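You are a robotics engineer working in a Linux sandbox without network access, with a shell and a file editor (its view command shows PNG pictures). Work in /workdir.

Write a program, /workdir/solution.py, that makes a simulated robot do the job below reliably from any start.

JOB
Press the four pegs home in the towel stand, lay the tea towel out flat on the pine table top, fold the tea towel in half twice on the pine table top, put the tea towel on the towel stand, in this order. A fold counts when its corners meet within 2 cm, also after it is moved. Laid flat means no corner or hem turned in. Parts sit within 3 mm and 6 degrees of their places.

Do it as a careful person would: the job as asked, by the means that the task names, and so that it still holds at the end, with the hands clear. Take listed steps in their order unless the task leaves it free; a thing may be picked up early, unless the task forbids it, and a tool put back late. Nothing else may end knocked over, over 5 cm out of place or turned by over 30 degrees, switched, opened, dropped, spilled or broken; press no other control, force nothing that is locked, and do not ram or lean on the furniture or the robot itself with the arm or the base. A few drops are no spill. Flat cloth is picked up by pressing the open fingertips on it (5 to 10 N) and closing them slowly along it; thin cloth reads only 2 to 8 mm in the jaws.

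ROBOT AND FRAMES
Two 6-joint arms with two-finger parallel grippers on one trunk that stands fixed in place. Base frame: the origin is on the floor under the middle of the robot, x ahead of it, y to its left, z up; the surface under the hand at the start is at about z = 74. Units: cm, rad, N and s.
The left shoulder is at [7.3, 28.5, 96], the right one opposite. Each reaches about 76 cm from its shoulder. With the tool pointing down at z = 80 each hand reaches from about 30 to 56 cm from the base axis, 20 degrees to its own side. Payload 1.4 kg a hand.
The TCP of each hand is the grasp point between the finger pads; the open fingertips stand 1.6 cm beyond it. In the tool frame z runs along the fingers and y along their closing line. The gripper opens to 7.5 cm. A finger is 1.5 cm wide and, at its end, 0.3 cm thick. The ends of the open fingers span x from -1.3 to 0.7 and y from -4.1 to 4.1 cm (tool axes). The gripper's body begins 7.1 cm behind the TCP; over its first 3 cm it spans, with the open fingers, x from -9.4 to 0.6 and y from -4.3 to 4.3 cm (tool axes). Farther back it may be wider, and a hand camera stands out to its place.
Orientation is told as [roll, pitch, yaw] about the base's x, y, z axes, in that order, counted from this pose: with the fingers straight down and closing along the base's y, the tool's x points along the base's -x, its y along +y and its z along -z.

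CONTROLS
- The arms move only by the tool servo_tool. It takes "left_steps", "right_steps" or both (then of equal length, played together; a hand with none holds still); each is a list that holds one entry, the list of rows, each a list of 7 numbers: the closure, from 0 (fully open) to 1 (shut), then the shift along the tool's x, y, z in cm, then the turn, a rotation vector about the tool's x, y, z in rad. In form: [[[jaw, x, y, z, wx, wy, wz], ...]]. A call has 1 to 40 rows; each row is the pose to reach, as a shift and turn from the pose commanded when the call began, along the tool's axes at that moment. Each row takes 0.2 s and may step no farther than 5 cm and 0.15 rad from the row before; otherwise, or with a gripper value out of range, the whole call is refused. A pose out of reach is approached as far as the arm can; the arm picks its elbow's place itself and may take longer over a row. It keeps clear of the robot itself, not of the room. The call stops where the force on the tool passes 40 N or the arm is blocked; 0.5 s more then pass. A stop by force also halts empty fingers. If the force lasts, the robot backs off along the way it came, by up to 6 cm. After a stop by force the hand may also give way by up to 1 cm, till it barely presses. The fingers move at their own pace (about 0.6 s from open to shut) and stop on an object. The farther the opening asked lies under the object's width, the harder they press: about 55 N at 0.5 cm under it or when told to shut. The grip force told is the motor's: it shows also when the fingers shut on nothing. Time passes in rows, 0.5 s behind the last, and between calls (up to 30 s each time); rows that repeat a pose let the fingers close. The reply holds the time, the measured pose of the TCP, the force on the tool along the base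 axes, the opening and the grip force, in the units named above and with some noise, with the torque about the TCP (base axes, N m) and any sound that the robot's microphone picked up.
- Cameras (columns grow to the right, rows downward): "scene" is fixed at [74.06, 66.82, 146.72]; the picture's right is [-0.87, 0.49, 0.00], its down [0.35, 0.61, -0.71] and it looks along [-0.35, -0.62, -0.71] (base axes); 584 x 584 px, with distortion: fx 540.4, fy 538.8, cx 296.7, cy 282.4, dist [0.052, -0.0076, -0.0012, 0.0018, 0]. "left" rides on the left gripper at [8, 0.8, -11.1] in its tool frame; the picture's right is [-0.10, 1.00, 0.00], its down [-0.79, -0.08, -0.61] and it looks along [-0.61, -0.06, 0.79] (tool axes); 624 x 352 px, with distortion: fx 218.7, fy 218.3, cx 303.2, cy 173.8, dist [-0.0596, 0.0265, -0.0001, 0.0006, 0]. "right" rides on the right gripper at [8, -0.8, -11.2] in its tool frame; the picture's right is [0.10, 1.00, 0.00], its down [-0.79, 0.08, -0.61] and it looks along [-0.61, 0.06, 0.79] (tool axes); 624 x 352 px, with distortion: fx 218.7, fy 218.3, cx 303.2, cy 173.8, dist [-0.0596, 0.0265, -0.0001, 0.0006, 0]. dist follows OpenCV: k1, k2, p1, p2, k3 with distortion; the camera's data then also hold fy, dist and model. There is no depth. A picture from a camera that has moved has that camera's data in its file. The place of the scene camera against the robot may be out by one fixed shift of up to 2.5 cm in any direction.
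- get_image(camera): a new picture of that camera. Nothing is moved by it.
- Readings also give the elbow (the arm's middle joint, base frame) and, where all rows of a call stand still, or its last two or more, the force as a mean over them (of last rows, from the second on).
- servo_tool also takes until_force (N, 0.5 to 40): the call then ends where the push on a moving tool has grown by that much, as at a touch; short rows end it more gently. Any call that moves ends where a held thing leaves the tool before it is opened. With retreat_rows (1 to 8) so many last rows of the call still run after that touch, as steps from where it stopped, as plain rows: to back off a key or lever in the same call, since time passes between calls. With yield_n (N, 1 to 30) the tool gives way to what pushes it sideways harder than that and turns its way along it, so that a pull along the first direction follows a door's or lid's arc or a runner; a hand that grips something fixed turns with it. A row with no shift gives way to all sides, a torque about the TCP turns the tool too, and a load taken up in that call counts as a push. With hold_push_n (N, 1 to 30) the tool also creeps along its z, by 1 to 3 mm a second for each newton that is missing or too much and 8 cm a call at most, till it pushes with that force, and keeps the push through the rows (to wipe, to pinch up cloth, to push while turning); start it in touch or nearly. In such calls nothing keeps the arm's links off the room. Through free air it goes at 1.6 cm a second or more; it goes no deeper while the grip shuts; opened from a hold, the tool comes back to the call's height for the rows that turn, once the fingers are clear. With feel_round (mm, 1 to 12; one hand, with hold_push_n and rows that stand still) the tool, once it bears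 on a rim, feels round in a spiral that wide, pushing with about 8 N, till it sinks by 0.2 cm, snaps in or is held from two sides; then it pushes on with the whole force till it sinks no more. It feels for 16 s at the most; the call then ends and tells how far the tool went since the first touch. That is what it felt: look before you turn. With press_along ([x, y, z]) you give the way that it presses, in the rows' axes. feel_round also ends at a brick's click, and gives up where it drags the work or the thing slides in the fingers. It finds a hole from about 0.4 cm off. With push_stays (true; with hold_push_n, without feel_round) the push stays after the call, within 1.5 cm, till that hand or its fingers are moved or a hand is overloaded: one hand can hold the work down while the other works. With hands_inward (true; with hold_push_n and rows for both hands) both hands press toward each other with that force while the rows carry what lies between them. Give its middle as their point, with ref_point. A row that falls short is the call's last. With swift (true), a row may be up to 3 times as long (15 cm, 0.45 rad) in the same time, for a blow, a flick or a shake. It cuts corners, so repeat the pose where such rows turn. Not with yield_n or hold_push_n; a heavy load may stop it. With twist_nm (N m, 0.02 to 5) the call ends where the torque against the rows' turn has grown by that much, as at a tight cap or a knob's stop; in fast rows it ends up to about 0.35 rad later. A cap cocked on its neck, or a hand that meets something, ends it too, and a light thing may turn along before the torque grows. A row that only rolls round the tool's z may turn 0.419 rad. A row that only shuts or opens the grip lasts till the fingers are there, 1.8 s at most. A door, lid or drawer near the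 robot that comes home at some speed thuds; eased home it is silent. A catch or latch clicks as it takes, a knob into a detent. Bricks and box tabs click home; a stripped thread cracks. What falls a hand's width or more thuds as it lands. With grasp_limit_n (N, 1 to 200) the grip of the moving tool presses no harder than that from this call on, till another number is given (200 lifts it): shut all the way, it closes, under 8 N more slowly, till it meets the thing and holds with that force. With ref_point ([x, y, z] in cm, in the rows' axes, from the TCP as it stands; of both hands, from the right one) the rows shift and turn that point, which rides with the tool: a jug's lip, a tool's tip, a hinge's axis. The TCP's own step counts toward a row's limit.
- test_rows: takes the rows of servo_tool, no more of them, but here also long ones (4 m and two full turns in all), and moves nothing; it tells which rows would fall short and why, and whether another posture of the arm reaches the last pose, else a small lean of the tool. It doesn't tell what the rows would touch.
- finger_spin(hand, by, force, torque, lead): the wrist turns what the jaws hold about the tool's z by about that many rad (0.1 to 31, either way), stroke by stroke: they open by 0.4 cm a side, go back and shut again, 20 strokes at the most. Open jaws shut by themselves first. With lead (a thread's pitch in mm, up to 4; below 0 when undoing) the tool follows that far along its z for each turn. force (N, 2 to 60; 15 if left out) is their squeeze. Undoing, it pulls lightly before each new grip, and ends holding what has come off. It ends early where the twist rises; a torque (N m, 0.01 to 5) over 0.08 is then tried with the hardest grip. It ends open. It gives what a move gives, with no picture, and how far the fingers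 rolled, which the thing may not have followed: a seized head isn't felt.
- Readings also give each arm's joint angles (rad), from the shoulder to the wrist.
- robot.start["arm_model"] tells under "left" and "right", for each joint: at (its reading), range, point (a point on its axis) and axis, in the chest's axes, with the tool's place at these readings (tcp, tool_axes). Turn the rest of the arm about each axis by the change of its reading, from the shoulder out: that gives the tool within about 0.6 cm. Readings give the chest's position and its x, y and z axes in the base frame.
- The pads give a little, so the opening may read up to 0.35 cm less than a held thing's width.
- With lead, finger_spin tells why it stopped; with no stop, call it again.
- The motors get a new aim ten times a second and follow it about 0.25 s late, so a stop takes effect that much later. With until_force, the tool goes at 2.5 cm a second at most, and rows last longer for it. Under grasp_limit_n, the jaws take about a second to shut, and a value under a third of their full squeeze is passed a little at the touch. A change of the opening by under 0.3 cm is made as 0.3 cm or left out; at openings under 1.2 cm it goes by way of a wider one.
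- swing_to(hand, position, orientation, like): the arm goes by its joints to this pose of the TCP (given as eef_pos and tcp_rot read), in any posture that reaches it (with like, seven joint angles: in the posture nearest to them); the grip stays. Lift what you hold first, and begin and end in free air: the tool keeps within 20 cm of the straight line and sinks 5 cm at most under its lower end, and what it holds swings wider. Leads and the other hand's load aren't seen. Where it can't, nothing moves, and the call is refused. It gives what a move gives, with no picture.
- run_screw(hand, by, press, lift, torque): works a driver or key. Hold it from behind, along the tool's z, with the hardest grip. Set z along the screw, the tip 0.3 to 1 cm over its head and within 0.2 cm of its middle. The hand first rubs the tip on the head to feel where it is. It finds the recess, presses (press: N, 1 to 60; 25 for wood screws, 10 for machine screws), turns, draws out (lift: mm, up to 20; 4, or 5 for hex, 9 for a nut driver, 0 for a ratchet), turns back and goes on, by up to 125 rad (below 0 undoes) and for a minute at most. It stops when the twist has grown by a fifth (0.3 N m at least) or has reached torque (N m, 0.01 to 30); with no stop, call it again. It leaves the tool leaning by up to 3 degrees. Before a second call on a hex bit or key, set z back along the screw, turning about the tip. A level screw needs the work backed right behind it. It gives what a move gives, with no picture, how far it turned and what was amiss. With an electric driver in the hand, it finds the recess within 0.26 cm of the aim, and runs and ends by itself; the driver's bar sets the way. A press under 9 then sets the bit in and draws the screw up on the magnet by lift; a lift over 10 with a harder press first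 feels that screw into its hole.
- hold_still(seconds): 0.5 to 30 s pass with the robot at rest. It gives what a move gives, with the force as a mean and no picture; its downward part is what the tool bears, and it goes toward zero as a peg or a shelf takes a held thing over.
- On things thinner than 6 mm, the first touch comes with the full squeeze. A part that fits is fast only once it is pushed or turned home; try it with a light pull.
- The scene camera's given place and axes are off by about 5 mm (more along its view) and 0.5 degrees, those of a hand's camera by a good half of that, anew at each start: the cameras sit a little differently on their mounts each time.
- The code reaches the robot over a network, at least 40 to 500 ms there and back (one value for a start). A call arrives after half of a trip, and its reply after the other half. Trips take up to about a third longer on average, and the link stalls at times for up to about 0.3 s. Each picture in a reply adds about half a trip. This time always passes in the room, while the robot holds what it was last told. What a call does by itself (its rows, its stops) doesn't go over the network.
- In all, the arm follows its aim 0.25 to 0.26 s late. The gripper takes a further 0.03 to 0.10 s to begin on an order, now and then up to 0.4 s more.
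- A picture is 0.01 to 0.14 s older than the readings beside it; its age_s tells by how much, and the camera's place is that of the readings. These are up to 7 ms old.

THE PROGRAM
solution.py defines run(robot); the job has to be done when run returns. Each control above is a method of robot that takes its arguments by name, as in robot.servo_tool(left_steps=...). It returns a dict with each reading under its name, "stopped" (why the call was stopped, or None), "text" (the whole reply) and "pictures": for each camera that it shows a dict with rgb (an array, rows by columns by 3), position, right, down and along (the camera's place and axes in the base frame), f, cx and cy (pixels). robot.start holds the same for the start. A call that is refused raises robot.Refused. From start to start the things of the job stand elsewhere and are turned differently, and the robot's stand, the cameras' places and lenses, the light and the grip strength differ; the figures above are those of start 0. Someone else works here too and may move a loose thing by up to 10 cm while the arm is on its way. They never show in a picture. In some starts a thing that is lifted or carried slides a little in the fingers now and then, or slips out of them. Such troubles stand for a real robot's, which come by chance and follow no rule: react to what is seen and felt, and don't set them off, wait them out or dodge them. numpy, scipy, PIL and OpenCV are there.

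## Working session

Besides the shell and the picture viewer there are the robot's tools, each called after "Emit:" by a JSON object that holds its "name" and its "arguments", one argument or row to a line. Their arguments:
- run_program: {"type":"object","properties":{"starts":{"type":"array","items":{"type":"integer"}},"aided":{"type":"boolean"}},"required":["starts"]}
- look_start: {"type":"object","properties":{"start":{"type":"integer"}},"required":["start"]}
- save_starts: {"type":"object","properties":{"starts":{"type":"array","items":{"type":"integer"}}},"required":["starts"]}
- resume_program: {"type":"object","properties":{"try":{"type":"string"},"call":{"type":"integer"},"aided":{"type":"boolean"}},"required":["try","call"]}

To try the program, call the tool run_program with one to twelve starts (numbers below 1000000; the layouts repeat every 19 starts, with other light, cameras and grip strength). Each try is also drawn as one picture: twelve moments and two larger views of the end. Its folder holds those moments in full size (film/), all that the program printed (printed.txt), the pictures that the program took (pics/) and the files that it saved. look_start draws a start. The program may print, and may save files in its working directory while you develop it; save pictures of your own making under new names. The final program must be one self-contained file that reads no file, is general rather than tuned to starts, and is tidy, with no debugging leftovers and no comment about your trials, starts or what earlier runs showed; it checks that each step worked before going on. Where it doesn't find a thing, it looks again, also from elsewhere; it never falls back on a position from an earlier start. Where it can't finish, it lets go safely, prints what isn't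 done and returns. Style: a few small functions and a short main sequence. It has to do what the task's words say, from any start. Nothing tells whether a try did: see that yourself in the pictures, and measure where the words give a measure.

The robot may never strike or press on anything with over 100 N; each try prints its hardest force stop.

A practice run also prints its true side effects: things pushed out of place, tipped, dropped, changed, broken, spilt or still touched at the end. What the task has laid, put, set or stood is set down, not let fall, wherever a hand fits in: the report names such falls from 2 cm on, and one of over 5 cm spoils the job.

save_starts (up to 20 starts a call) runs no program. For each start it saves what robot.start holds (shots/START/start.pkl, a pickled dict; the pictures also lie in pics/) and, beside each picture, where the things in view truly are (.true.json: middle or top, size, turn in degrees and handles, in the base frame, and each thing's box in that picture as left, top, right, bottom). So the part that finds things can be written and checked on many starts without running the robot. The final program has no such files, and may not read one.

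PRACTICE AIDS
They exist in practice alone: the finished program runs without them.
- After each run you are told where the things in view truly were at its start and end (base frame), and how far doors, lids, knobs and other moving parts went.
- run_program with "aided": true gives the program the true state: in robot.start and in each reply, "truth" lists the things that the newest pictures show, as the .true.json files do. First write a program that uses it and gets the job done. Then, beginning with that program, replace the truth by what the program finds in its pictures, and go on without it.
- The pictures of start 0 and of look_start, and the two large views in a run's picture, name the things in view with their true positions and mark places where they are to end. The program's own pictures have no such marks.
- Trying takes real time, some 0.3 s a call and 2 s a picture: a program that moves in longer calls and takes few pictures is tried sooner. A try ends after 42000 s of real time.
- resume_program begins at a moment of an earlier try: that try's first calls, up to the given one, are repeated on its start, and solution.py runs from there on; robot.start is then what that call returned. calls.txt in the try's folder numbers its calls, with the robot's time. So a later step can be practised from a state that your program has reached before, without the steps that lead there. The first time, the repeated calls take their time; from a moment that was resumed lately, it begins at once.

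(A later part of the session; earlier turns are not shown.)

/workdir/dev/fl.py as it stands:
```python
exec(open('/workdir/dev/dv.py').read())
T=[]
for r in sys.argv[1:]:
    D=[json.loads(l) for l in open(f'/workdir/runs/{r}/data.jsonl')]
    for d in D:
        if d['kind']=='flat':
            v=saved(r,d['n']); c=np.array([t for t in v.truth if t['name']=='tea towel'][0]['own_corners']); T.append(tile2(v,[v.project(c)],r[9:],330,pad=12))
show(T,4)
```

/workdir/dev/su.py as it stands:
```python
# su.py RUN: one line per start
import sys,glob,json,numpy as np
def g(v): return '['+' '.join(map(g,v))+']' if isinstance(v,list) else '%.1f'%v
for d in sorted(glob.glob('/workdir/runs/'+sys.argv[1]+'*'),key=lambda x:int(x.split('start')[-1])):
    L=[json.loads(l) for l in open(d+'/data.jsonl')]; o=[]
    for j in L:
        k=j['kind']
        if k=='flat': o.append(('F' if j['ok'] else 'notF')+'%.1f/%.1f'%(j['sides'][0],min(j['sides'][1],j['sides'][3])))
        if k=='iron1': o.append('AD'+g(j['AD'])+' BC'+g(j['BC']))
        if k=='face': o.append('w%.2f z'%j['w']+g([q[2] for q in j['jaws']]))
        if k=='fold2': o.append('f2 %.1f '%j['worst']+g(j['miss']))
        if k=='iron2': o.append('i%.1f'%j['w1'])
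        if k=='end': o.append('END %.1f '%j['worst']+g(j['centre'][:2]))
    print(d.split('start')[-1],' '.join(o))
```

```bash
cd /workdir && python3 dev/su.py 123; grep RETRY runs/123_*/log.txt | cut -c1-200; python3 dev/ad.py 123
```

```text
180 w0.15 z[-1.7] w0.15 z[-1.7] F33.8/39.3 w0.15 z[-1.4] w0.18 z[-1.2] AD[0.8 0.3 0.1] BC[0.3 0.7 1.0] w0.27 z[-3.2 -2.2] f2 1.7 [[0.7 -1.0 0.4] [0.3 -0.3 -0.1] [-0.3 0.3 0.1] [0.8 -0.3 0.3]] i1.6 w0.36 z[-2.3 -1.4 -2.0 -1.5] i1.8 END 1.8 [0.9 1.2]
181 w0.17 z[-1.4] w0.17 z[-1.3] F33.4/39.3 w0.17 z[-1.3] w0.17 z[-1.9] AD[0.5 -0.9 0.2] BC[0.7 0.1 0.3] w0.24 z[-2.1 -2.5] f2 1.0 [[0.6 -0.0 0.7] [0.0 0.2 -0.1] [-0.0 -0.2 0.1] [0.1 0.3 0.2]] i0.9 w0.42 z[-2.6 -1.5 -2.3 -2.6] i0.7 END 0.7 [0.7 0.0]
182 w0.17 z[-2.4] w0.14 z[-1.4] F33.3/39.3 w0.17 z[-1.8] w0.17 z[-1.9] AD[0.9 -0.2 0.0] BC[0.9 0.5 0.2] w0.28 z[-1.8 -1.6] f2 1.3 [[0.1 0.9 0.7] [0.4 0.1 -0.1] [-0.4 -0.1 0.1] [-0.1 0.8 0.5]] i1.2 w0.42 z[-2.5 -1.9 -2.7 -2.4] i1.2 END 1.2 [1.0 -0.4]
183 w0.16 z[-2.1] w0.24 z[-2.1] notF33.4/37.7 w0.16 z[-1.4] w0.16 z[-1.3] F33.7/39.7 w0.16 z[-1.9] w0.20 z[-1.3] AD[3.0 0.9 0.4] BC[0.0 0.8 0.3] w0.24 z[-2.8 -2.0] f2 2.4 [[-0.1 1.5 1.3] [0.5 -0.5 -0.1] [-0.5 0.5 0.1] [0.4 0.7 0.2]] i2.2 w0.40 z[-2.5 -1.9 -2.4 -2.0] i1.9 END 1.9 [0.5 -0.1]
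184 w0.14 z[-1.8] w0.00 z[0.7] w0.14 z[-0.0] notF32.3/24.9 w0.14 z[-1.9] w0.22 z[3.0] notF32.9/25.5 w0.22 z[0.4] w0.22 z[3.3] notF33.0/25.6 w0.25 z[1.8] w0.22 z[3.0] notF31.9/25.3
185 w0.16 z[-1.8] w0.16 z[-1.4] F33.3/39.1 w0.20 z[-1.6] w0.20 z[-1.7] AD[2.4 -0.1 0.2] BC[0.3 0.3 0.4] w0.23 z[-2.2 -2.2] f2 2.5 [[0.9 2.0 0.5] [0.3 -0.3 -0.1] [-0.3 0.3 0.1] [0.9 0.0 0.3]] i2.4 w0.39 z[-0.5 -1.6 -2.1 -1.3] i2.4 END 2.4 [0.2 -0.8]
186 w0.17 z[-1.1] w0.17 z[-1.1] F33.4/39.2 w0.17 z[-1.6] w0.17 z[-1.7] AD[-0.5 -0.7 0.1] BC[0.9 0.1 1.4] w0.26 z[-2.1 -2.4] f2 1.4 [[1.0 -0.4 0.6] [-0.1 0.1 -0.1] [0.1 -0.1 0.1] [0.1 0.6 0.2]] i1.3 w0.41 z[-2.9 -2.3 -2.8 -2.8] i1.2 END 1.2 [0.6 -0.6]
187 w0.18 z[-2.3] w0.16 z[-1.1] F33.0/39.3 w0.16 z[-1.6] w0.16 z[-1.5] AD[0.9 -0.3 0.2] BC[1.1 0.5 0.4] w0.25 z[-2.1 -2.1] f2 1.2 [[0.1 0.3 0.4] [0.2 0.6 -0.1] [-0.2 -0.6 0.1] [-0.4 0.1 0.2]] i1.3 w0.37 z[-1.7 -0.2 -1.9 -1.9] i1.5 END 1.5 [1.8 -0.8]
188 w0.16 z[-2.0] w0.16 z[-1.1] F33.3/39.3 w0.18 z[-1.6] w0.18 z[-1.5] AD[2.4 0.1 0.1] BC[-0.1 0.6 0.2] w0.30 z[-1.1 -1.8] f2 4.6 [[1.1 0.2 0.4] [0.9 -1.9 0.0] [-0.9 1.9 0.0] [2.1 -1.5 0.6]] i4.7 w0.35 z[-1.5 -2.0 -1.9 -1.6] i4.8 END 4.8 [0.7 0.2]
189 w0.17 z[-2.1] w0.17 z[-1.0] F33.6/39.5 w0.17 z[-1.8] w0.17 z[-1.4] AD[1.1 -0.5 0.2] BC[1.5 0.3 0.3] w0.26 z[-2.0 -2.1] f2 1.2 [[-0.0 0.8 0.6] [0.4 0.2 -0.1] [-0.4 -0.2 0.1] [-0.5 0.6 0.2]] i1.0 w0.43 z[-1.9 -1.1 -2.0 -2.2] i0.9 END 0.9 [0.8 0.7]
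190 w0.20 z[-2.4] w0.17 z[-2.0] F33.6/39.7 w0.17 z[-2.0] w0.20 z[-1.8] AD[1.6 0.1 0.2] BC[0.5 1.0 0.5] w0.25 z[-1.9 -1.9] f2 1.3 [[-0.2 0.9 0.5] [0.6 0.2 -0.1] [-0.6 -0.2 0.1] [-0.1 -0.2 0.2]] i1.4 w0.39 z[-1.6 -0.8 -2.1 -2.0] i1.3 END 1.3 [0.9 0.8]
191 w0.18 z[-1.6] w0.18 z[-0.2] F33.5/39.0 w0.18 z[-1.6] w0.18 z[-0.7] AD[1.4 -0.1 0.7] BC[1.1 0.7 0.5] w0.24 z[-2.6 -2.6] f2 1.4 [[0.1 0.8 0.8] [0.5 0.2 -0.1] [-0.5 -0.2 0.1] [-0.3 0.5 0.2]] i1.2 w0.34 z[-1.8 1.1 -1.6 -1.9] i1.1 w0.36 z[-2.7 -0.6 -2.0 -2.5] i1.4 END 1.4 [1.5 -0.6]
runs/123_start184/log.txt: 451.2 c331 p81 RETRY scoop 0.0
runs/123_start191/log.txt: 944.4 c581 p143 RETRY left behind [1.28, 0.52, 0.0]
D-A (fold2 along, left): after fold1 | before scoop | in jaws(-z,x) | at release | after | ironed | stack jaws | end      C-B: fold1 | f2 | ironed | end    AD-BC: f2 | ironed | end
180  0.3 -0.8 |  0.1  0.1 |  1.0  0.2 |  1.0  0.3 |  0.1  0.7 |  0.1  0.7 |  0.4  0.9 | -0.1  0.8   #  0.7 -0.3 | -0.5  0.7 | -0.4  0.6 | -0.5  0.3   #  0.7 -0.6 |  0.7 -0.6 |  1.0 -0.5 |
181 -0.9 -0.5 | -0.8  0.2 | -0.4  0.4 | -0.5  0.4 | -0.5  0.4 | -0.5  0.3 | -0.3  0.5 | -0.3  0.3   #  0.1 -0.7 | -0.1 -0.4 | -0.2 -0.5 | -0.1 -0.6   #  0.4  0.2 |  0.3  0.1 |  0.1 -0.1 |
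182 -0.2 -0.9 | -0.4 -0.5 |  0.2 -0.6 |  0.2 -0.7 | -0.2 -0.1 | -0.2 -0.2 | -0.0  0.1 | -0.2 -0.2   #  0.5 -0.9 | -0.8 -0.3 | -0.7 -0.2 | -0.5 -0.4   #  0.0  0.9 | -0.0  0.8 | -0.1  0.7 |
183  0.9 -3.0 |  0.1 -1.3 |  0.8 -1.3 |  0.8 -1.2 |  0.5 -0.8 |  0.7 -0.7 |  1.0 -0.6 |  0.6 -0.4   #  0.8 -0.0 | -0.9  0.9 | -1.0  0.9 | -0.9  1.0   #  0.1  1.1 |  0.1  1.1 |  0.1  1.0 |
185 -0.1 -2.4 | -0.7 -2.2 | -0.0 -2.1 | -0.1 -2.1 |  0.0 -1.9 |  0.1 -1.8 |  0.2 -2.0 |  0.4 -1.6   #  0.3 -0.3 | -0.5  0.6 | -0.7  0.7 | -0.7  0.3   #  0.9  1.0 |  0.9  1.0 |  1.3  1.2 |
186 -0.7  0.5 | -0.6  1.1 | -0.3  1.2 | -0.2  1.2 | -0.9  1.0 | -0.8  1.0 | -0.7  1.3 | -1.1  0.5   #  0.1 -0.9 |  0.2 -0.3 |  0.2 -0.3 |  0.2 -0.2   #  0.5  0.1 |  0.4  0.1 |  0.5  0.2 |
187 -0.3 -0.9 | -0.5 -0.5 |  0.0 -0.3 |  0.0 -0.4 | -0.5 -0.2 | -0.4 -0.1 | -0.3  0.1 | -0.6 -0.0   #  0.5 -1.1 | -0.4 -1.1 | -0.5 -1.2 | -0.4 -1.4   # -0.1  0.2 | -0.1  0.2 | -0.1 -0.2 |
188  0.1 -2.4 | -0.2 -2.1 | -0.7 -1.4 | -0.6 -1.4 |  1.0 -1.8 |  1.1 -2.1 |  1.1 -2.1 |  1.7 -2.1   #  0.6  0.1 | -1.8  3.8 | -1.6  3.9 | -2.0  3.6   #  1.6 -0.6 |  1.4 -0.8 |  1.7 -0.4 |
189 -0.5 -1.1 | -0.8 -0.7 | -0.1 -0.6 | -0.0 -0.8 | -0.5 -0.2 | -0.5 -0.1 | -0.3 -0.0 | -0.6 -0.2   #  0.3 -1.5 | -0.8 -0.4 | -0.8 -0.4 | -0.6 -0.2   # -0.3  0.7 | -0.3  0.7 | -0.2  0.6 |
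190  0.1 -1.6 | -0.3 -1.4 |  0.1 -1.4 |  0.0 -1.3 |  0.1 -1.1 |  0.1 -1.1 |  0.1 -0.8 | -0.1 -0.9   #  1.0 -0.5 | -1.2 -0.4 | -1.3 -0.5 | -1.2 -0.6   # -0.2  0.4 | -0.1  0.4 |  0.1  0.3 |
191 -0.1 -1.4 | -0.5 -0.6 |  0.0 -0.7 |  0.0 -0.6 | -0.3 -0.3 | -0.2 -0.3 |  0.2  0.1 | -0.1 -0.3   #  0.7 -1.1 | -0.9 -0.4 | -0.9 -0.3 | -0.7 -0.9   # -0.1  0.7 | -0.2  0.7 | -0.8 -0.1 |
```

```bash
cd /workdir && cat src/p8_towel.py
```

```text
# ---------------------------------------------------------------- taking and leaving cloth

def holds_cloth(arm):
    return 0.02 < arm.width() < 0.9


def check_held(*arms):
    if not all(map(holds_cloth, arms)):
        raise Trouble("the towel slipped out of the fingers")


def sight_corner(arm, guess, inward, facing):
    """Looks from straight above for the corner near guess. Gives its tip."""
    for height, ahead, aside in ((8, 4.5, 0), (10, 2, 2), (10, 2, -3), (12, 7, 0)):
        tip = guess + height * UP + ahead * way(facing) + (1 + aside) * way(inward)
        arm.move(arm.placed(tip, lean(facing, -10) @ hand(facing), margins=[1.0]), jaw=0.5)
        found = find_corner(arm.look(), guess, inward, 4 + abs(aside))
        if found is not None:
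            return found
    raise Trouble("a corner of the towel is not to be seen")


def pinch_pose(arm, edge, inward, facing, inset, gap=0.8):
    """One fingertip on the table just outside the cloth's edge, the other on the cloth; and the jaw for that."""
    middle = at(edge, TABLE) + (inset - gap) / 2 * way(inward)
    for tilt in sorted(range(-20, 42, 2), key=abs):
        turn = lean(inward, 3) @ lean(facing, tilt) @ hand(facing)
        point = middle - FINGER * turn[:, 2] - np.interp(tilt, [-8, 0, 8], [-0.3, 0.17, 0.65]) * turn[:, 0]
        if arm.reaches(point, turn) and arm.reaches(point + 3 * UP, turn):
            return point, turn, 1 - (inset + gap) / OPENING
    raise Trouble("a corner of the towel is out of reach")


def close_slowly(arm, pose):
    play({arm: [pose] * 6}, {arm: np.linspace(arm.jaw, 1, 6)[1:]})


def press_down(arm, point, turn, jaw):
    """Presses the fingertips on what lies at this pose. Gives the point aimed at."""
    arm.move(*((point + h * UP, turn) for h in (6, 2.5, 1.5)), jaw=jaw)
    point = point - 0.6 * at(arm.pose()[0] - point, 0)
    arm.move((point + 0.7 * UP, turn), arm.pressing(point - 0.3 * UP, turn, 8), step=1.5)
    return point


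def pinch(arm, point, turn, jaw):
    """Presses the open fingertips down, closes them along the cloth and lifts it a little."""
    point = press_down(arm, point, turn, jaw)
    close_slowly(arm, arm.goal())
    arm.move((point + 2 * UP, turn), step=2, jaw=1.0)
    return holds_cloth(arm) and arm.width() > 0.075


def pinch_corner(arm, guess, inward, facing):
    for inset in (2.6, 2.8, 3.1, 2.8):
        corner = sight_corner(arm, guess, inward, facing)
        play = GEAR_PLAY * np.sin(np.radians(facing - heading(corner - arm.root))) ** 2 * way(facing)
        if pinch(arm, *pinch_pose(arm, corner - play, inward, facing, inset)):
            return
    raise Trouble("the towel could not be pinched up")


def press_on(arm, place, turn, jaw):
    """Sets the fingertips on the cloth, firmly enough to draw it along."""
    point = tip_at(place, turn)[0]
    arm.move((point + 8 * UP, turn), (point + 1.4 * UP, turn), jaw=jaw, step=2.5)
    settle({arm: place}, (1, 1, 0))
    arm.move(arm.pressing(at(arm.goal()[0], point[2]), turn, 5), step=0.8)
    arm.pressed = point, turn


def draw(vectors, escort=None):
    """Hands that press on the cloth draw all that lies under them along; the escort goes to its pose meanwhile."""
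    ends, poses = {}, dict(escort or {})
    for arm, vector in vectors.items():
        point, turn = arm.pressed = arm.pressed[0] + vector, arm.pressed[1]
        ends[arm] = arm.tip() + vector + max(0.7 - 0.2 * norm(vector), 0) * unit(vector)
        poses[arm] = arm.pressing(point + unit(vector), turn, 5)
    together(poses, step=0.8)
    settle(ends, (1, 1, 0))


def lift_off(arm):
    arm.move((arm.pose()[0] + 6 * UP, arm.pressed[1]), step=2)


def slide(arm, start, vector, facing, jaw):
    press_on(arm, start, arm.placed(start, hand(facing))[1], jaw)
    draw({arm: vector})
    lift_off(arm)


def iron(arm, places, facing, jaw):
    """Presses the cloth flat at these places."""
    for place in places:
        point, turn = arm.placed(place, hand(facing))
        arm.move((press_down(arm, point, turn, jaw) + 5 * UP, turn), step=2)


def iron_corner(arm, corner, inward, facing):
    corner = sight_corner(arm, corner, inward, facing)
    iron(arm, [corner + inset * way(inward) + 0.3 * UP for inset in (4.0, 2.8)], facing, 0.8)


def scoop(arm, lip, overhang, inward, side):
    """Brings the lower finger up under the cloth that juts out at lip and closes, so that no layer is pushed in.

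    Gives the place on the cloth up to which the fingertips reach."""
    def lower_finger(out, up, jaw=0.0):
        across = np.cos(np.radians(tilt)) * way(inward) + np.sin(np.radians(tilt)) * UP
        return lip - out * way(inward) + up * UP + (1 - jaw) * OPENING / 2 * across

    for tilt in range(37, 10, -3):
        turn = lean(inward, tilt) @ hand(inward + side)
        below = np.clip(OPENING * np.sin(np.radians(tilt)) - 1.2, 2, 3.2)
        start = max(overhang + 1.2 - below * np.tan(np.radians(tilt)), 1.0)
        path = [tip_at(lower_finger(*place), turn) for place in ((4.5, 3), (4.5, 0), (start + 1.6, -below))]
        if arm.can_take(*((point - 0.9 * way(inward) - 0.4 * UP, turn) for point, _ in path)):
            break
    arm.move(*path, jaw=0.0, step=1.5)
    for share in (0, 0.35, 0.7, 1):
        arm.jaw = 0.45 * share
        settle({arm: lower_finger(start + share ** 2 * (0.3 - start), (below + 0.3) * share - below, arm.jaw)}, steps=5)
    reached, (point, turn) = arm.tip() - lower_finger(0, 0, arm.jaw) + lip, arm.goal()
    play({arm: [(point + 0.3 * k * UP, turn) for k in range(1, 7)]}, {arm: np.linspace(arm.jaw, 1, 6)[1:]})
    arm.grip(1.0)
    return at(reached, TABLE)


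def jut_out(arm, edge, corner, diagonal, facing, wanted, single):
    """Slides a corner until it juts out over an edge of the table. Gives its tip, its heading and the overhang."""
    point, normal = edge
    inset, height, jaw = (3.8, 0.1, 1.0) if single else (8, 0.5, 0.5)
    for attempt in range(5):
        corner = sight_corner(arm, corner, diagonal, facing)
        diagonal = corner_heading(arm.view, corner, diagonal) if single else diagonal
        seen = find_edge(arm.view, corner + (point - corner) @ way(normal) * way(normal), normal, 1.5, least=0.08)
        overhang = ((point if seen is None else seen) - corner) @ way(normal)
        if -0.25 - 0.1 * attempt < overhang - wanted < 0.35 + 0.1 * attempt or attempt == 4:
            return corner, diagonal, overhang
        miss = (overhang - wanted) * way(normal)
        start = at(corner, TABLE + height) + inset * way(diagonal)
        slide(arm, start + max((point - start) @ way(normal) + 0.7, 0) * way(normal), miss, facing, jaw)
        corner = corner + miss


def back_out(arm, inward):
    """Opens the empty fingers and takes them back from the table's edge and up."""
    arm.shift(-1.2 * UP, jaw=0.45)
    point, turn = arm.goal()
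    arm.move(*((point - 3.5 * way(inward) + height * UP, turn) for height in (1, 8)), step=1.5)


def lay_back(arm, tip):
    """Lays the held layers down with the fingertips over tip."""
    tip = at(tip, TABLE + 1.8)
    arm.move(tip_at(tip + UP, arm.goal()[1]), step=1.5)
    settle({arm: tip}, steps=5)
    let_go(arm)


def grip_at_edge(arm, edge, corner, diagonal, inward, side, layers):
    """Takes so many layers by the faces of a corner, at an edge of the table given by a point and its inward heading.

    Gives the way from the corner to the fingertips and the corner's heading."""
    normal, facing = edge[1], inward + side
    for wanted in np.array([2.1, 2.1, 2.3]) + 0.15 * (layers > 1):
        corner, diagonal, overhang = jut_out(arm, edge, corner, diagonal, facing, wanted, layers == 1)
        middle = way(np.clip(diagonal, inward - 4, inward + 25))
        clear = 0.5 * abs(np.tan(np.radians(inward - normal)))
        lip = at(corner, TABLE) + overhang / (middle @ way(normal)) * middle - clear * way(inward)
        log('edge grip', arm.side, overhang, diagonal, inward)
        depth = at(scoop(arm, lip, (lip - corner) @ way(inward), inward, side) - corner, 0)
        left_behind = None if layers == 1 else find_left_behind(arm.look(), *arm.pose(), corner, diagonal)
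        if not holds_cloth(arm):
            log('RETRY scoop', arm.width())
            back_out(arm, inward)
        elif left_behind is not None:
            log('RETRY left behind', left_behind - corner)
            corner = left_behind
            lay_back(arm, corner + depth + 0.7 * way(inward))
            iron_corner(arm, corner, diagonal, facing)
        else:
            return depth, diagonal
    raise Trouble("the towel's layers could not all be gripped")


def eased(arm):
    """The commanded pose less the pull on the cloth, by which the hand would spring away on opening."""
    point, turn = arm.goal()
    lag = at(point - arm.pose()[0], 0)
    log('lag', arm.side, lag)
    return point - max(norm(lag) - 0.8, 0) * unit(lag), turn


def let_go(*arms):
    """Opens a little, and each hand in turn backs off along the corner it held, which lays that down."""
    together({arm: eased(arm) for arm in arms})
    together({arm: arm.goal() for arm in arms}, jaw=0.72)
    for arm in arms:
        point, turn = arm.pose()[0], arm.goal()[1]
        out, upright = unit(at(-turn[:, 1] * np.sign(turn[2, 1]), 0)), hand(heading(-turn[:, 0]))
        tip = point + FINGER * turn[:, 2] + 3 * out
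        arm.move(arm.placed(tip + 0.6 * UP, between((tip, turn), (tip, upright), 0.5)[1]),
                 arm.placed(tip + 8 * UP, upright), step=1.5)
        arm.make_way()


def lay_onto(cell, tips, course, path, corner=None):
    """Brings the held corners back against course and down, with the fingertips to their places, and lets go.

    If the corner under the right hand is given, both hands go by a last look at it."""
    def places(ahead, height):
        return {arm: at(tip + shift, TABLE + height) + ahead * way(course) for arm, (tip, _) in tips.items()}

    def poses(ahead, height):
        return {arm: arm.placed(tip, tips[arm][1], margins=[2.3, 1.0]) for arm, tip in places(ahead, height).items()}

    shift = np.zeros(3)
    together(*(poses(*place) for place in path), step=1.5)
    seen = None if corner is None else find_corner(cell.right.look(), corner, course + 45, 3.5)
    shift = shift if seen is None else seen - corner
    log('close look', seen is not None, shift @ way(course), shift @ way(course + 90))
    together(poses(0.5, 1.7), step=1.5)
    settle(places(0, 1.8), steps=5)
    check_held(*tips)
    let_go(cell.right, cell.left)


# ---------------------------------------------------------------- the towel

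SPREAD_AT = np.array([46.0, -18.5, TABLE])  # the middle of the near hem when the towel is laid out
SPREAD_COURSE, FOLD_COURSE, SECOND_COURSE = 12, 70, -14  # the headings along which it is laid out and folded
HEM_HALF = TOWEL_WIDTH / 2 - 1.35  # from the middle of a hem to the fingertips that hold its corner


def locate_towel(cell, z=TABLE):
    """The towel's corners, anticlockwise from the near left one, and the area it covers."""
    views = [cell.scene()]
    for arm, place, tilt in ((cell.right, [46, -24, 103], 40), (cell.right, [36, -30, 98], 10),
                             (cell.left, [38, 22, 101], 20), (None, None, None)):
        found = find_towel(views, z)
        if found is not None:
            return found
        if arm is not None:
            arm.move(arm.placed(np.array(place), lean(0, tilt) @ hand(0)))
            views.append(matched(arm.look(), views[0], z))
            cell.park(arm)
    raise Trouble("the towel is not to be seen")


def check_folded(cell, z, share, longest):
    """Makes sure that the towel at height z covers no more than this share of its area. Gives its middle."""
    corners, area = locate_towel(cell, z)
    log('folded', area / 1360, norm(corners - np.roll(corners, -1, 0)))
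    if area > share * TOWEL_WIDTH * TOWEL_LENGTH or norm(corners - np.roll(corners, -1, 0)).max() > longest:
        raise Trouble("the towel's layers do not lie on each other")
    return corners.mean(0)


def lies_flat(corners, area, slack):
    """Whether the towel shows its whole area and no side is short by more than slack; the free far hem by less."""
    short = [TOWEL_WIDTH, TOWEL_LENGTH] * 2 - norm(corners - np.roll(corners, -1, 0))
    return all(short < slack * np.array([1, 1, 0.6, 1])) and area > 0.92 * TOWEL_WIDTH * TOWEL_LENGTH


def shake_out(cell):
    """Swings the towel back and forth by its near corners, throws it out and draws it back down on the table."""
    left, right, course = cell.left, cell.right, SPREAD_COURSE

    def held(ahead, height, forward=None):
        if forward is None:
            forward = min(np.interp(ahead, [-10, 28], [58, 88]), np.interp(height, [20, 33, 41], [55, 80, 90]))
        middle, side = SPREAD_AT + ahead * way(course) + height * UP, 12 + 23 * min(height / 20, 1)
        turns = (lean(course, forward) @ lean(course - 90, tilt) @ hand(course - 90) for tilt in (side, 0))
        return {arm: arm.placed(middle + sign * (HEM_HALF - 0.5) * way(course + 90), turn, course, [1.0])
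                for arm, sign, turn in zip((left, right), (1, -1), turns)}

    def low(ahead, height, tilt):
        middle = SPREAD_AT + ahead * way(course) + height * UP
        return {arm: arm.placed(middle + sign * HEM_HALF * way(course + 90),
                                lean(course - sign * 45, tilt) @ hand(course - 90 - sign * 45))
                for arm, sign in ((left, 1), (right, -1))}

    together(held(3, 20, 20), held(0, 44), held(16.3, 44.7), step=3.5, rest=8)
    check_held(left, right)
    swing = [held(*place) for place in ((4.3, 44.7), (-7.7, 44.7), (4.6, 40), (17, 38.8), (29.3, 41.3), (28.9, 35.6),
                                        (26.6, 27.1), (20.6, 18.4), (18.6, 15.4))]
    play({arm: [station[arm] for station in swing] for arm in (left, right)}, swift=True)
    together(held(14, 15.4, 45), low(7, 12, 29), low(2.5, 6, 19), low(0, 1.5, 15), step=3)
    together({arm: arm.goal() for arm in (left, right)}, jaw=0.6)
    together({arm: (arm.goal()[0] + 8 * UP, arm.goal()[1]) for arm in (left, right)}, step=2)


def take_near_corners(cell):
    """The right hand takes its corner at the table's right edge, then the left hand takes its own at the near edge."""
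    left, right, corners = cell.left, cell.right, locate_towel(cell)[0]
    course = heading(corners[2:].sum(0) - corners[:2].sum(0))
    first, second = sight_corner(right, corners[0], course - 45, 45), sight_corner(right, corners[1], course + 45, -30)
    goal = at([48, cell.side_edge[0][1] + 0.5], TABLE)
    beside, inset = goal + [-3, 28.5, 0], 3.7 * way(course - 61) + 0.1 * UP
    farthest = max(first, beside, key=lambda place: norm(place - left.root))
    press_on(left, first + inset, left.placed(farthest + inset, hand(-55), margins=[3.0])[1], 1.0)
    press_on(right, second + 3.2 * way(course + 45) + 0.1 * UP, right.placed(goal + 3 * way(0), hand(-30))[1], 1.0)
    draw({left: beside - first, right: goal - second})
    lift_off(right)
    grips = {right: grip_at_edge(right, cell.side_edge, goal, course + 45, 60, -90, 1)}
    right.shift(3 * UP, step=2)
    for goal, other in ((cell.spot + [12, 6, 0], [22, -22, 8]), (cell.spot + [1, 6, 0], [20, -13, 9])):
        draw({left: goal - beside}, {right: right.placed(cell.spot + other, right.goal()[1])})
        beside = goal
    lift_off(left)
    grips[left] = grip_at_edge(left, (cell.spot, 0), goal, -35, 0, -90, 1)
    left.shift(3 * UP + 3 * way(0), step=2)
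    return grips


def lay_flat(cell):
    """Shakes the towel out by two corners until it lies flat."""
    for slack in (2.0, 2.4, 2.8, 3.4):
        try:
            take_near_corners(cell)
            shake_out(cell)
            cell.park(cell.left, cell.right)
            if lies_flat(*locate_towel(cell), slack):
                return
        except Trouble as trouble:
            log('RETRY flat', trouble)
            print(f"Laying the towel out again: {trouble}.")
            stand_back(cell)
    raise Trouble("the towel does not come to lie flat")


def survey(cell, find, facing, places):
    """What find makes of the right hand's picture, at the first of these places that shows it."""
    for place in places:
        cell.right.move(cell.right.placed(np.array(place), lean(facing, -12) @ hand(facing)))
        found = find(cell.right.look())
        if found is not None:
            return found
    raise Trouble("the table's edges and the tray are not to be seen")


def find_room(cell):
    """Finds the table's right edge, and the spot on its near edge with room between the tray and the stand."""
    above_tray = [41, -30, 97], [45, -25, 97], [38, -34, 97], [43, -27, 103]
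    tray = survey(cell, find_tray, 90, above_tray)
    edge = survey(cell, lambda view: find_edge(view, [31, -31], 0, 8), 90, above_tray)[0]
    cell.side_edge = survey(cell, lambda view: find_edge(view, [48, -45], 90, 8), -30,
                            ([51, -45, 86], [49, -42, 92], [53, -47, 90])), 90
    cell.park(cell.right)
    across = way(FOLD_COURSE)
    least = (tray @ across).max() + 4
    most = (square(cell.locate_stand(), BOARD_HALF, TABLE) @ across).min() - TOWEL_LENGTH / 2 - 3.5
    chosen = min(max(least, np.array([edge, -7.5, 0]) @ across), most)
    cell.spot = np.array([edge, (chosen - edge * across[0]) / across[1], TABLE])
    log('room', cell.spot, cell.side_edge[0])


def hem_held(cell, middle, course, ahead, height, forward, askew=0):
    """The poses in which the hands hold the near hem across course, so far ahead of middle and so high."""
    middle, half = middle + ahead * way(course) + height * UP, (HEM_HALF - 1.4) * way(course + 90)
    outward = np.interp(course, [SPREAD_COURSE, FOLD_COURSE], [SPREAD_COURSE, -40])
    return {cell.left: cell.left.placed(middle + half, lean(outward, 0.8 * forward) @ hand(course - 90 - askew)),
            cell.right: cell.right.placed(middle - half - np.interp(height, [15, 36], [0, 1.5]) * UP,
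                                          lean(course, forward) @ hand(course - 90))}


def lift_towel(cell):
    """Hangs the towel from its near corners. Gives how each hand holds its corner."""
    grips = take_near_corners(cell)
    together(hem_held(cell, SPREAD_AT, FOLD_COURSE - 35, -4, 20, 20),
             hem_held(cell, SPREAD_AT, FOLD_COURSE - 30, -2, 42, 45), step=2.5)
    return grips


def trail_lower_half(cell):
    """Trails the hanging towel's lower half on the table from the chosen spot on. Gives its two corners."""
    aim, course = cell.spot, FOLD_COURSE
    for _ in range(6):
        held = partial(hem_held, cell, aim + TOWEL_WIDTH / 2 * way(course - 90), course)
        together(held(3, 41, 40), held(-5, 43, 40), step=2.5, rest=3)
        together(held(-5, 41.4, 40), held(5, 37.7, 40), held(12.5, 31.5, 40), held(19, 24.6, 40), held(23.5, 18.2, 35),
                 held(13.7, 11.5, -3, 14), step=2)
        check_held(cell.left, cell.right)
        near = find_corner(cell.left.look(), cell.spot + way(0), FOLD_COURSE - 45, 7)
        if near is None:
            continue
        far, miss = find_corner(cell.right.look(), near + TOWEL_WIDTH * way(FOLD_COURSE - 90), 115, 7), cell.spot - near
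        if far is not None:
            veer = FOLD_COURSE - 90 - heading(far - near)
            if -1.7 < miss[0] < 1.3 and abs(miss[1]) < 1.8 and abs(veer) < 4 and norm(far - near) > TOWEL_WIDTH - 1.5:
                return near, far
            course += 0.7 * veer
        aim = aim + 0.8 * miss
    raise Trouble("the towel's lower half does not come to lie straight")


def begin_first_fold(cell):
    """Lifts the flat towel and trails half of it down again; lays it flat anew if it gets away."""
    for tries_left in (2, 1, 0):
        try:
            return lift_towel(cell), *trail_lower_half(cell)
        except Trouble as trouble:
            log('RETRY fold', trouble)
            if not tries_left:
                raise
            print(f"Beginning the fold again: {trouble}.")
            stand_back(cell)
            lay_flat(cell)


def fold_once(cell):
    """Lays the towel's near corners on its far ones and presses the crease."""
    left, right = cell.left, cell.right
    grips, near, far = begin_first_fold(cell)
    course, tips = heading(far - near) + 90, {}
    for arm, corner, diagonal in ((right, far + 0.9 * way(course - 90) - 0.8 * way(course), course + 45),
                                  (left, near + 0.1 * way(course + 90) + 3.7 * way(course), course - 45)):
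        depth, was = grips[arm]
        tips[arm] = (corner + rot(np.radians(diagonal - was) * UP) @ depth + 0.3 * way(diagonal),
                     lean(diagonal, 31) @ hand(diagonal - 92))
    lay_onto(cell, tips, course, ((7, 7), (3.4, 3.8), (1.4, 2)))
    crease = near + (TOWEL_LENGTH / 2 - 1.7) * way(course) + 0.2 * UP
    iron(left, [crease + d * way(course - 90) for d in (15, 9, 3.2)], course - 180, 0.6)
    left.make_way()
    check_folded(cell, TABLE + 0.3, 0.58, TOWEL_WIDTH + 4)
    cell.open_corner = near, course - 45


def ends_held(cell, span, aim, ahead, height, skew=0):
    """The poses in which the hands hold an end of the once folded towel, the right one so far ahead of aim."""
    left, right, course = cell.left, cell.right, SECOND_COURSE
    tip = aim + ahead * way(course) + height * UP
    return {right: right.placed(tip, lean(course + 90, 25) @ hand(course + 100), margins=[1.5]),
            left: left.placed(tip + span * way(course + 90) - skew * way(course),
                              lean(course - 90, 30) @ hand(course + 75))}


def trail_over_edge(cell, span):
    """Hangs the once folded towel over the table's edge and draws its lower half up on the table.

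    Gives that half's open corner and the heading of its length."""
    spot, course, across = cell.spot, SECOND_COURSE, way(SECOND_COURSE + 90)
    aim, pull = spot + across, 29.5
    for _ in range(5):
        held = partial(ends_held, cell, span, aim)
        together(held(3, 12), held(1, 24), held(-7.5, 34), step=2.5, rest=3)
        together(held(-7.5, 25), held(0.5, 24), held(9.5, 20, 0.5), held(17.5, 13, 0.8), held(pull - 4, 7, 0.8),
                 held(pull, 5, 0.8), held(pull - 5, 10), held(pull - 11, 13.5), held(pull - 17, 12.5), step=2)
        check_held(cell.left, cell.right)
        corner = find_corner(cell.right.look(), spot, course + 45, 11)
        end = find_corner(cell.left.look(), spot + 0.8 * UP + (TOWEL_LENGTH / 2 - 1) * across, course - 45, 11)
        if corner is not None:
            miss = spot + [1, 0.5, 0] - corner
            if end is not None and miss[0] < 1.7 and abs(miss[1]) < 3:
                return corner, heading(end - corner) - 90
            aim, pull = aim + 0.8 * miss[1] * across, pull + max(miss[0], 0)
    raise Trouble("the towel's lower half does not come to lie on the table")


def fold_again(cell):
    """Takes one end of the once folded towel by its open corner and its crease, and lays it on the other end."""
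    left, right, (corner, diagonal) = cell.left, cell.right, cell.open_corner
    depth, _ = grip_at_edge(right, (cell.spot, 0), corner, diagonal, 0, 90, 2)
    turn = right.goal()[1]
    crease = at(right.tip() - depth, TABLE + 0.6) + (TOWEL_LENGTH / 2 - 0.6) * way(diagonal + 45)
    right.move(tip_at(at(right.tip(), TABLE + 2.2), lean(90, 14) @ turn))
    pinch_corner(left, crease, diagonal - 80, diagonal + 10)
    span = (left.tip() - right.tip()) @ way(diagonal + 45)
    corner, course = trail_over_edge(cell, span + 0.9)
    tip = corner + depth + 0.9 * way(0) - 0.5 * way(course + 90)
    lay_onto(cell, {left: (tip + span * way(course + 90), lean(course - 35, 25) @ hand(course + 55)),
                    right: (tip, turn)}, course, ((4.3, 10.5), (2, 7.3), (0.9, 4)), corner)
    iron_corner(left, corner, course + 45, course - 45)
    left.make_way()
    check_folded(cell, TABLE + 0.6, 0.32, TOWEL_LENGTH / 2 + 5)
    cell.open_corner = corner, course + 45


def trail(arm, middle, course, places, **options):
    """Takes the held corners through places: how far ahead of middle, how high over the board, how much leaning."""
    arm.move(*(arm.placed(at(middle, BOARD + height) + ahead * way(course), lean(course, forward) @ hand(course - 90))
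               for ahead, height, forward in places), **options)


def put_on_stand(cell):
    """The left hand takes all four corners, hangs the towel over the stand and lays it down towards itself."""
    arm, (corner, diagonal), stand = cell.left, cell.open_corner, cell.locate_stand()
    inward = min(diagonal, 15)
    grip_at_edge(arm, (cell.spot, 0), corner, diagonal, inward, -90, 4)
    trail(arm, arm.tip(), inward, ((2, 3, 35), (6, 10, 20), (12, 30, 20)), step=2.5)
    seen = find_stand(cell.scene())
    log('stand again', stand, seen)
    stand = stand if seen is None or norm((seen - stand)[:2]) > 12 else seen
    course = np.clip(stand[2], *heading(at(stand, 0) - 8 * way(0) - arm.root) + np.array([-8, 45]))
    middle = at(stand, BOARD) - 1.3 * way(course + 90)
    trail(arm, middle, course, ((14, 33, 30), (15, 27, 30)), step=2.5, rest=4)
    check_held(arm)
    trail(arm, middle, course, ((14, 24, 30), (9, 21, 25), (3, 15, 20), (-3, 8, 25), (-6.5, 3.5, 35), (-8, 1.2, 40)),
          step=2)
    let_go(arm)
    iron_corner(arm, middle - 11 * way(course), course, course - 90)
    arm.make_way()
    if norm((check_folded(cell, BOARD + 0.6, 0.34, TOWEL_LENGTH / 2 + 5) - stand)[:2]) > 6.5:
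        raise Trouble("the towel does not lie in the middle of the stand")
```

```bash
cd /workdir && python3 dev/fl.py 123_start184; cut -c1-170 runs/123_start184/log.txt | head -120
```

```text
  27.4 c18 p6 shifts [0.11, -0.14, 0.11, -0.23, -0.04, 0.09, -0.18, 0.65, 0.57, 0.25, -0.11, 0.55]
  27.4 c18 p6 calibration [51.08, 26.77, -20.44] [[-0.11, -0.13, -0.01], [-2.15, 0.84, 3.21], [0.26, -0.85, -1.75]] [1.41, -0.25, -0.89] 7.38 [4, 4, 4, 3, 3] [51.1, 26.8,
  39.1 c28 p10 peg seen 0.38 0.32 5 [true [36.9, -25.0, 77.4] tilt 0 inhand [0.0, 0.1, 5.1] tohole ]
  63.5 c44 p13 peg seen 0.59 -0.6 10 [true [40.3, -4.0, 77.0] tilt 0 inhand [0.5, 0.7, 5.1] tohole ]
  69.7 c49 p14 held [0.22, -0.59, 4.11] 10 [true [39.7, -4.2, 80.2] tilt 0 inhand [-0.2, 0.2, 1.1] tohole ]
  83.0 c58 p17    fit [0.02, 0.02, -0.71, -0.49, 0.4] 4.27
  83.0 c58 p17 peck [-0.48, -0.59, 0.0] foot [0.61, 0.48, -0.17] hole [0.13, -0.11, -0.17] land [-0.25, 0.2, -0.17] 1.66 [true [44.6, 43.2, 78.7] tilt 1 inhand [-0.9, -0.
  87.7 c61 p18    fit [0.07, 0.08, -0.09, 0.09, 0.47] 1.74
  87.7 c61 p18 peck [0.02, 0.1, 0.0] foot [0.15, -0.17, -0.32] hole [0.17, -0.07, -0.32] land [-0.19, 0.13, -0.31] 1.66 [true [44.1, 42.5, 78.6] tilt 1 inhand [-0.8, -0.2
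  91.0 c63 p18 press 13 -0.78
  92.8 c64 p18   !! servo_tool snap None
  94.3 c65 p18 press 22 -1.17
  97.6 c67 p18 DONE [true [44.1, 42.5, 78.6] tilt 1 inhand [0.3, -0.7, 6.2] tohole [-0.05, 0.13]]
 109.4 c78 p22 peg seen 0.07 0.36 5 [true [36.7, -30.2, 77.4] tilt 0 inhand [-0.5, 0.0, 5.3] tohole ]
 134.6 c94 p25 peg seen 0.83 -0.56 36 [true [40.3, -4.1, 77.0] tilt 0 inhand [3.0, 0.9, 3.8] tohole ]
 140.6 c99 p26 held [1.92, -0.52, 3.78] 36 [true [39.6, -4.4, 80.2] tilt 1 inhand [0.2, 0.1, 1.2] tohole ]
 154.0 c108 p29    fit [0.18, -0.05, -0.79, -0.39, 0.4] 5.38
 154.0 c108 p29 peck [-0.52, -0.37, 0.0] foot [0.65, 0.31, -0.28] hole [0.13, -0.06, -0.28] land [-0.21, 0.21, -0.23] 1.66 [true [67.5, 34.2, 78.7] tilt 1 inhand [-0.3, -
 158.5 c111 p30    fit [0.64, 0.0, -0.13, -0.05, 0.85] 1.37
 158.5 c111 p30 peck [0.14, -0.05, 0.0] foot [0.14, -0.12, -0.6] hole [0.28, -0.17, -0.6] land [-0.19, 0.2, -0.59] 1.66 [true [67.0, 33.8, 78.3] tilt 1 inhand [-0.3, -0.2
 160.9 c112 p30   !! servo_tool snap None
 162.4 c113 p30 press 13 -1.08
 165.6 c115 p30 DONE [true [67.0, 33.8, 78.3] tilt 1 inhand [1.0, -0.7, 7.0] tohole [-0.07, 0.05]]
 178.1 c126 p34 peg seen 0.54 0.29 5 [true [37.1, -19.8, 77.4] tilt 0 inhand [-0.3, 0.1, 4.9] tohole ]
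 201.6 c142 p37 peg seen 0.7 -0.66 10 [true [40.3, -4.1, 77.0] tilt 0 inhand [0.8, 0.8, 5.0] tohole ]
 207.7 c147 p38 held [0.09, -0.64, 4.03] 10 [true [39.7, -4.4, 80.4] tilt 1 inhand [-0.3, 0.2, 1.1] tohole ]
 219.2 c156 p41    fit [-0.02, 0.13, -0.61, -0.22, 0.4] 4.16
 219.2 c156 p41 peck [-0.52, 0.03, 0.0] foot [0.65, -0.26, -0.28] hole [0.13, -0.23, -0.28] land [-0.15, 0.08, -0.28] 1.66 [true [35.8, 19.8, 78.7] tilt 1 inhand [-0.6, 0
 223.6 c159 p42    fit [0.2, 0.03, 0.08, -0.03, 1.2] 3.14
 223.6 c159 p42 peck [0.17, -0.12, 0.0] foot [0.09, -0.23, -0.46] hole [0.26, -0.35, -0.46] land [-0.2, 0.06, -0.46] 1.66 [true [35.3, 19.8, 78.5] tilt 1 inhand [-0.7, 0.
 226.8 c161 p42 press 13 -0.74
 228.3 c162 p42   !! servo_tool snap None
 229.6 c163 p42 press 22 -1.15
 232.8 c165 p42 DONE [true [35.3, 19.8, 78.5] tilt 1 inhand [0.4, -0.1, 6.4] tohole [-0.03, -0.05]]
 247.2 c179 p47 peg seen 0.17 0.18 5 [true [36.5, -35.4, 77.4] tilt 0 inhand [-0.4, 0.2, 5.3] tohole ]
 272.1 c195 p50 peg seen 0.91 -0.7 24 [true [40.3, -4.1, 77.0] tilt 0 inhand [2.0, 0.7, 4.6] tohole ]
 278.2 c200 p51 held [1.18, -0.55, 3.92] 24 [true [39.7, -4.2, 80.4] tilt 1 inhand [0.1, 0.2, 1.2] tohole ]
 289.8 c209 p54    fit [0.01, 0.07, -0.78, -0.46, 0.4] 2.97
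 289.8 c209 p54 peck [-0.74, -0.15, 0.0] foot [0.79, -0.08, -0.18] hole [0.05, -0.23, -0.18] land [-0.03, 0.22, -0.17] 1.69 [true [58.9, 11.2, 78.7] tilt 1 inhand [-0.2, 
 294.4 c212 p55    fit [0.52, -0.03, -0.08, 0.02, 1.5] 1.94
 294.4 c212 p55 peck [0.1, -0.03, 0.0] foot [0.06, -0.26, -0.57] hole [0.16, -0.29, -0.57] land [-0.03, 0.2, -0.56] 1.69 [true [58.1, 11.1, 78.3] tilt 1 inhand [-0.2, 0.2
 296.6 c213 p55   !! servo_tool snap None
 298.2 c214 p55 press 13 -1.1
 301.5 c216 p55 DONE [true [58.1, 11.1, 78.3] tilt 1 inhand [1.0, -0.4, 6.6] tohole [0.05, -0.13]]
 320.1 c228 p59 room [29.26, -7.5, 74.0] [48.0, -44.98, 74.0]
 377.8 c270 p69 edge grip right 2.15 56.47 60
 435.7 c316 p79 edge grip left 2.53 -35.4 0
 451.2 c331 p81 RETRY scoop 0.0
 471.1 c347 p85 edge grip left 2.37 -35.66 0
 499.4 c366 p87   width [0.14, 0.14] [0.0, 0.14] 9.9 50.1
 499.4 c366 p87   !! servo_tool None stopped in row 9 (left hand): the held thing left the tool; the commanded pose is now the measured one
 575.4 c418 p101 edge grip right 2.17 60.65 60
 637.4 c468 p114 edge grip left 2.06 -21.26 0
 720.1 c523 p127 edge grip right 1.9 61.68 60
 788.1 c578 p140 edge grip left 1.95 -15.99 0
 888.6 c649 p156 edge grip right 1.81 61.33 60
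 942.6 c692 p166 edge grip left 2.28 -16.81 0
 979.6 c716 p170 GAVE UP the towel does not come to lie flat
```

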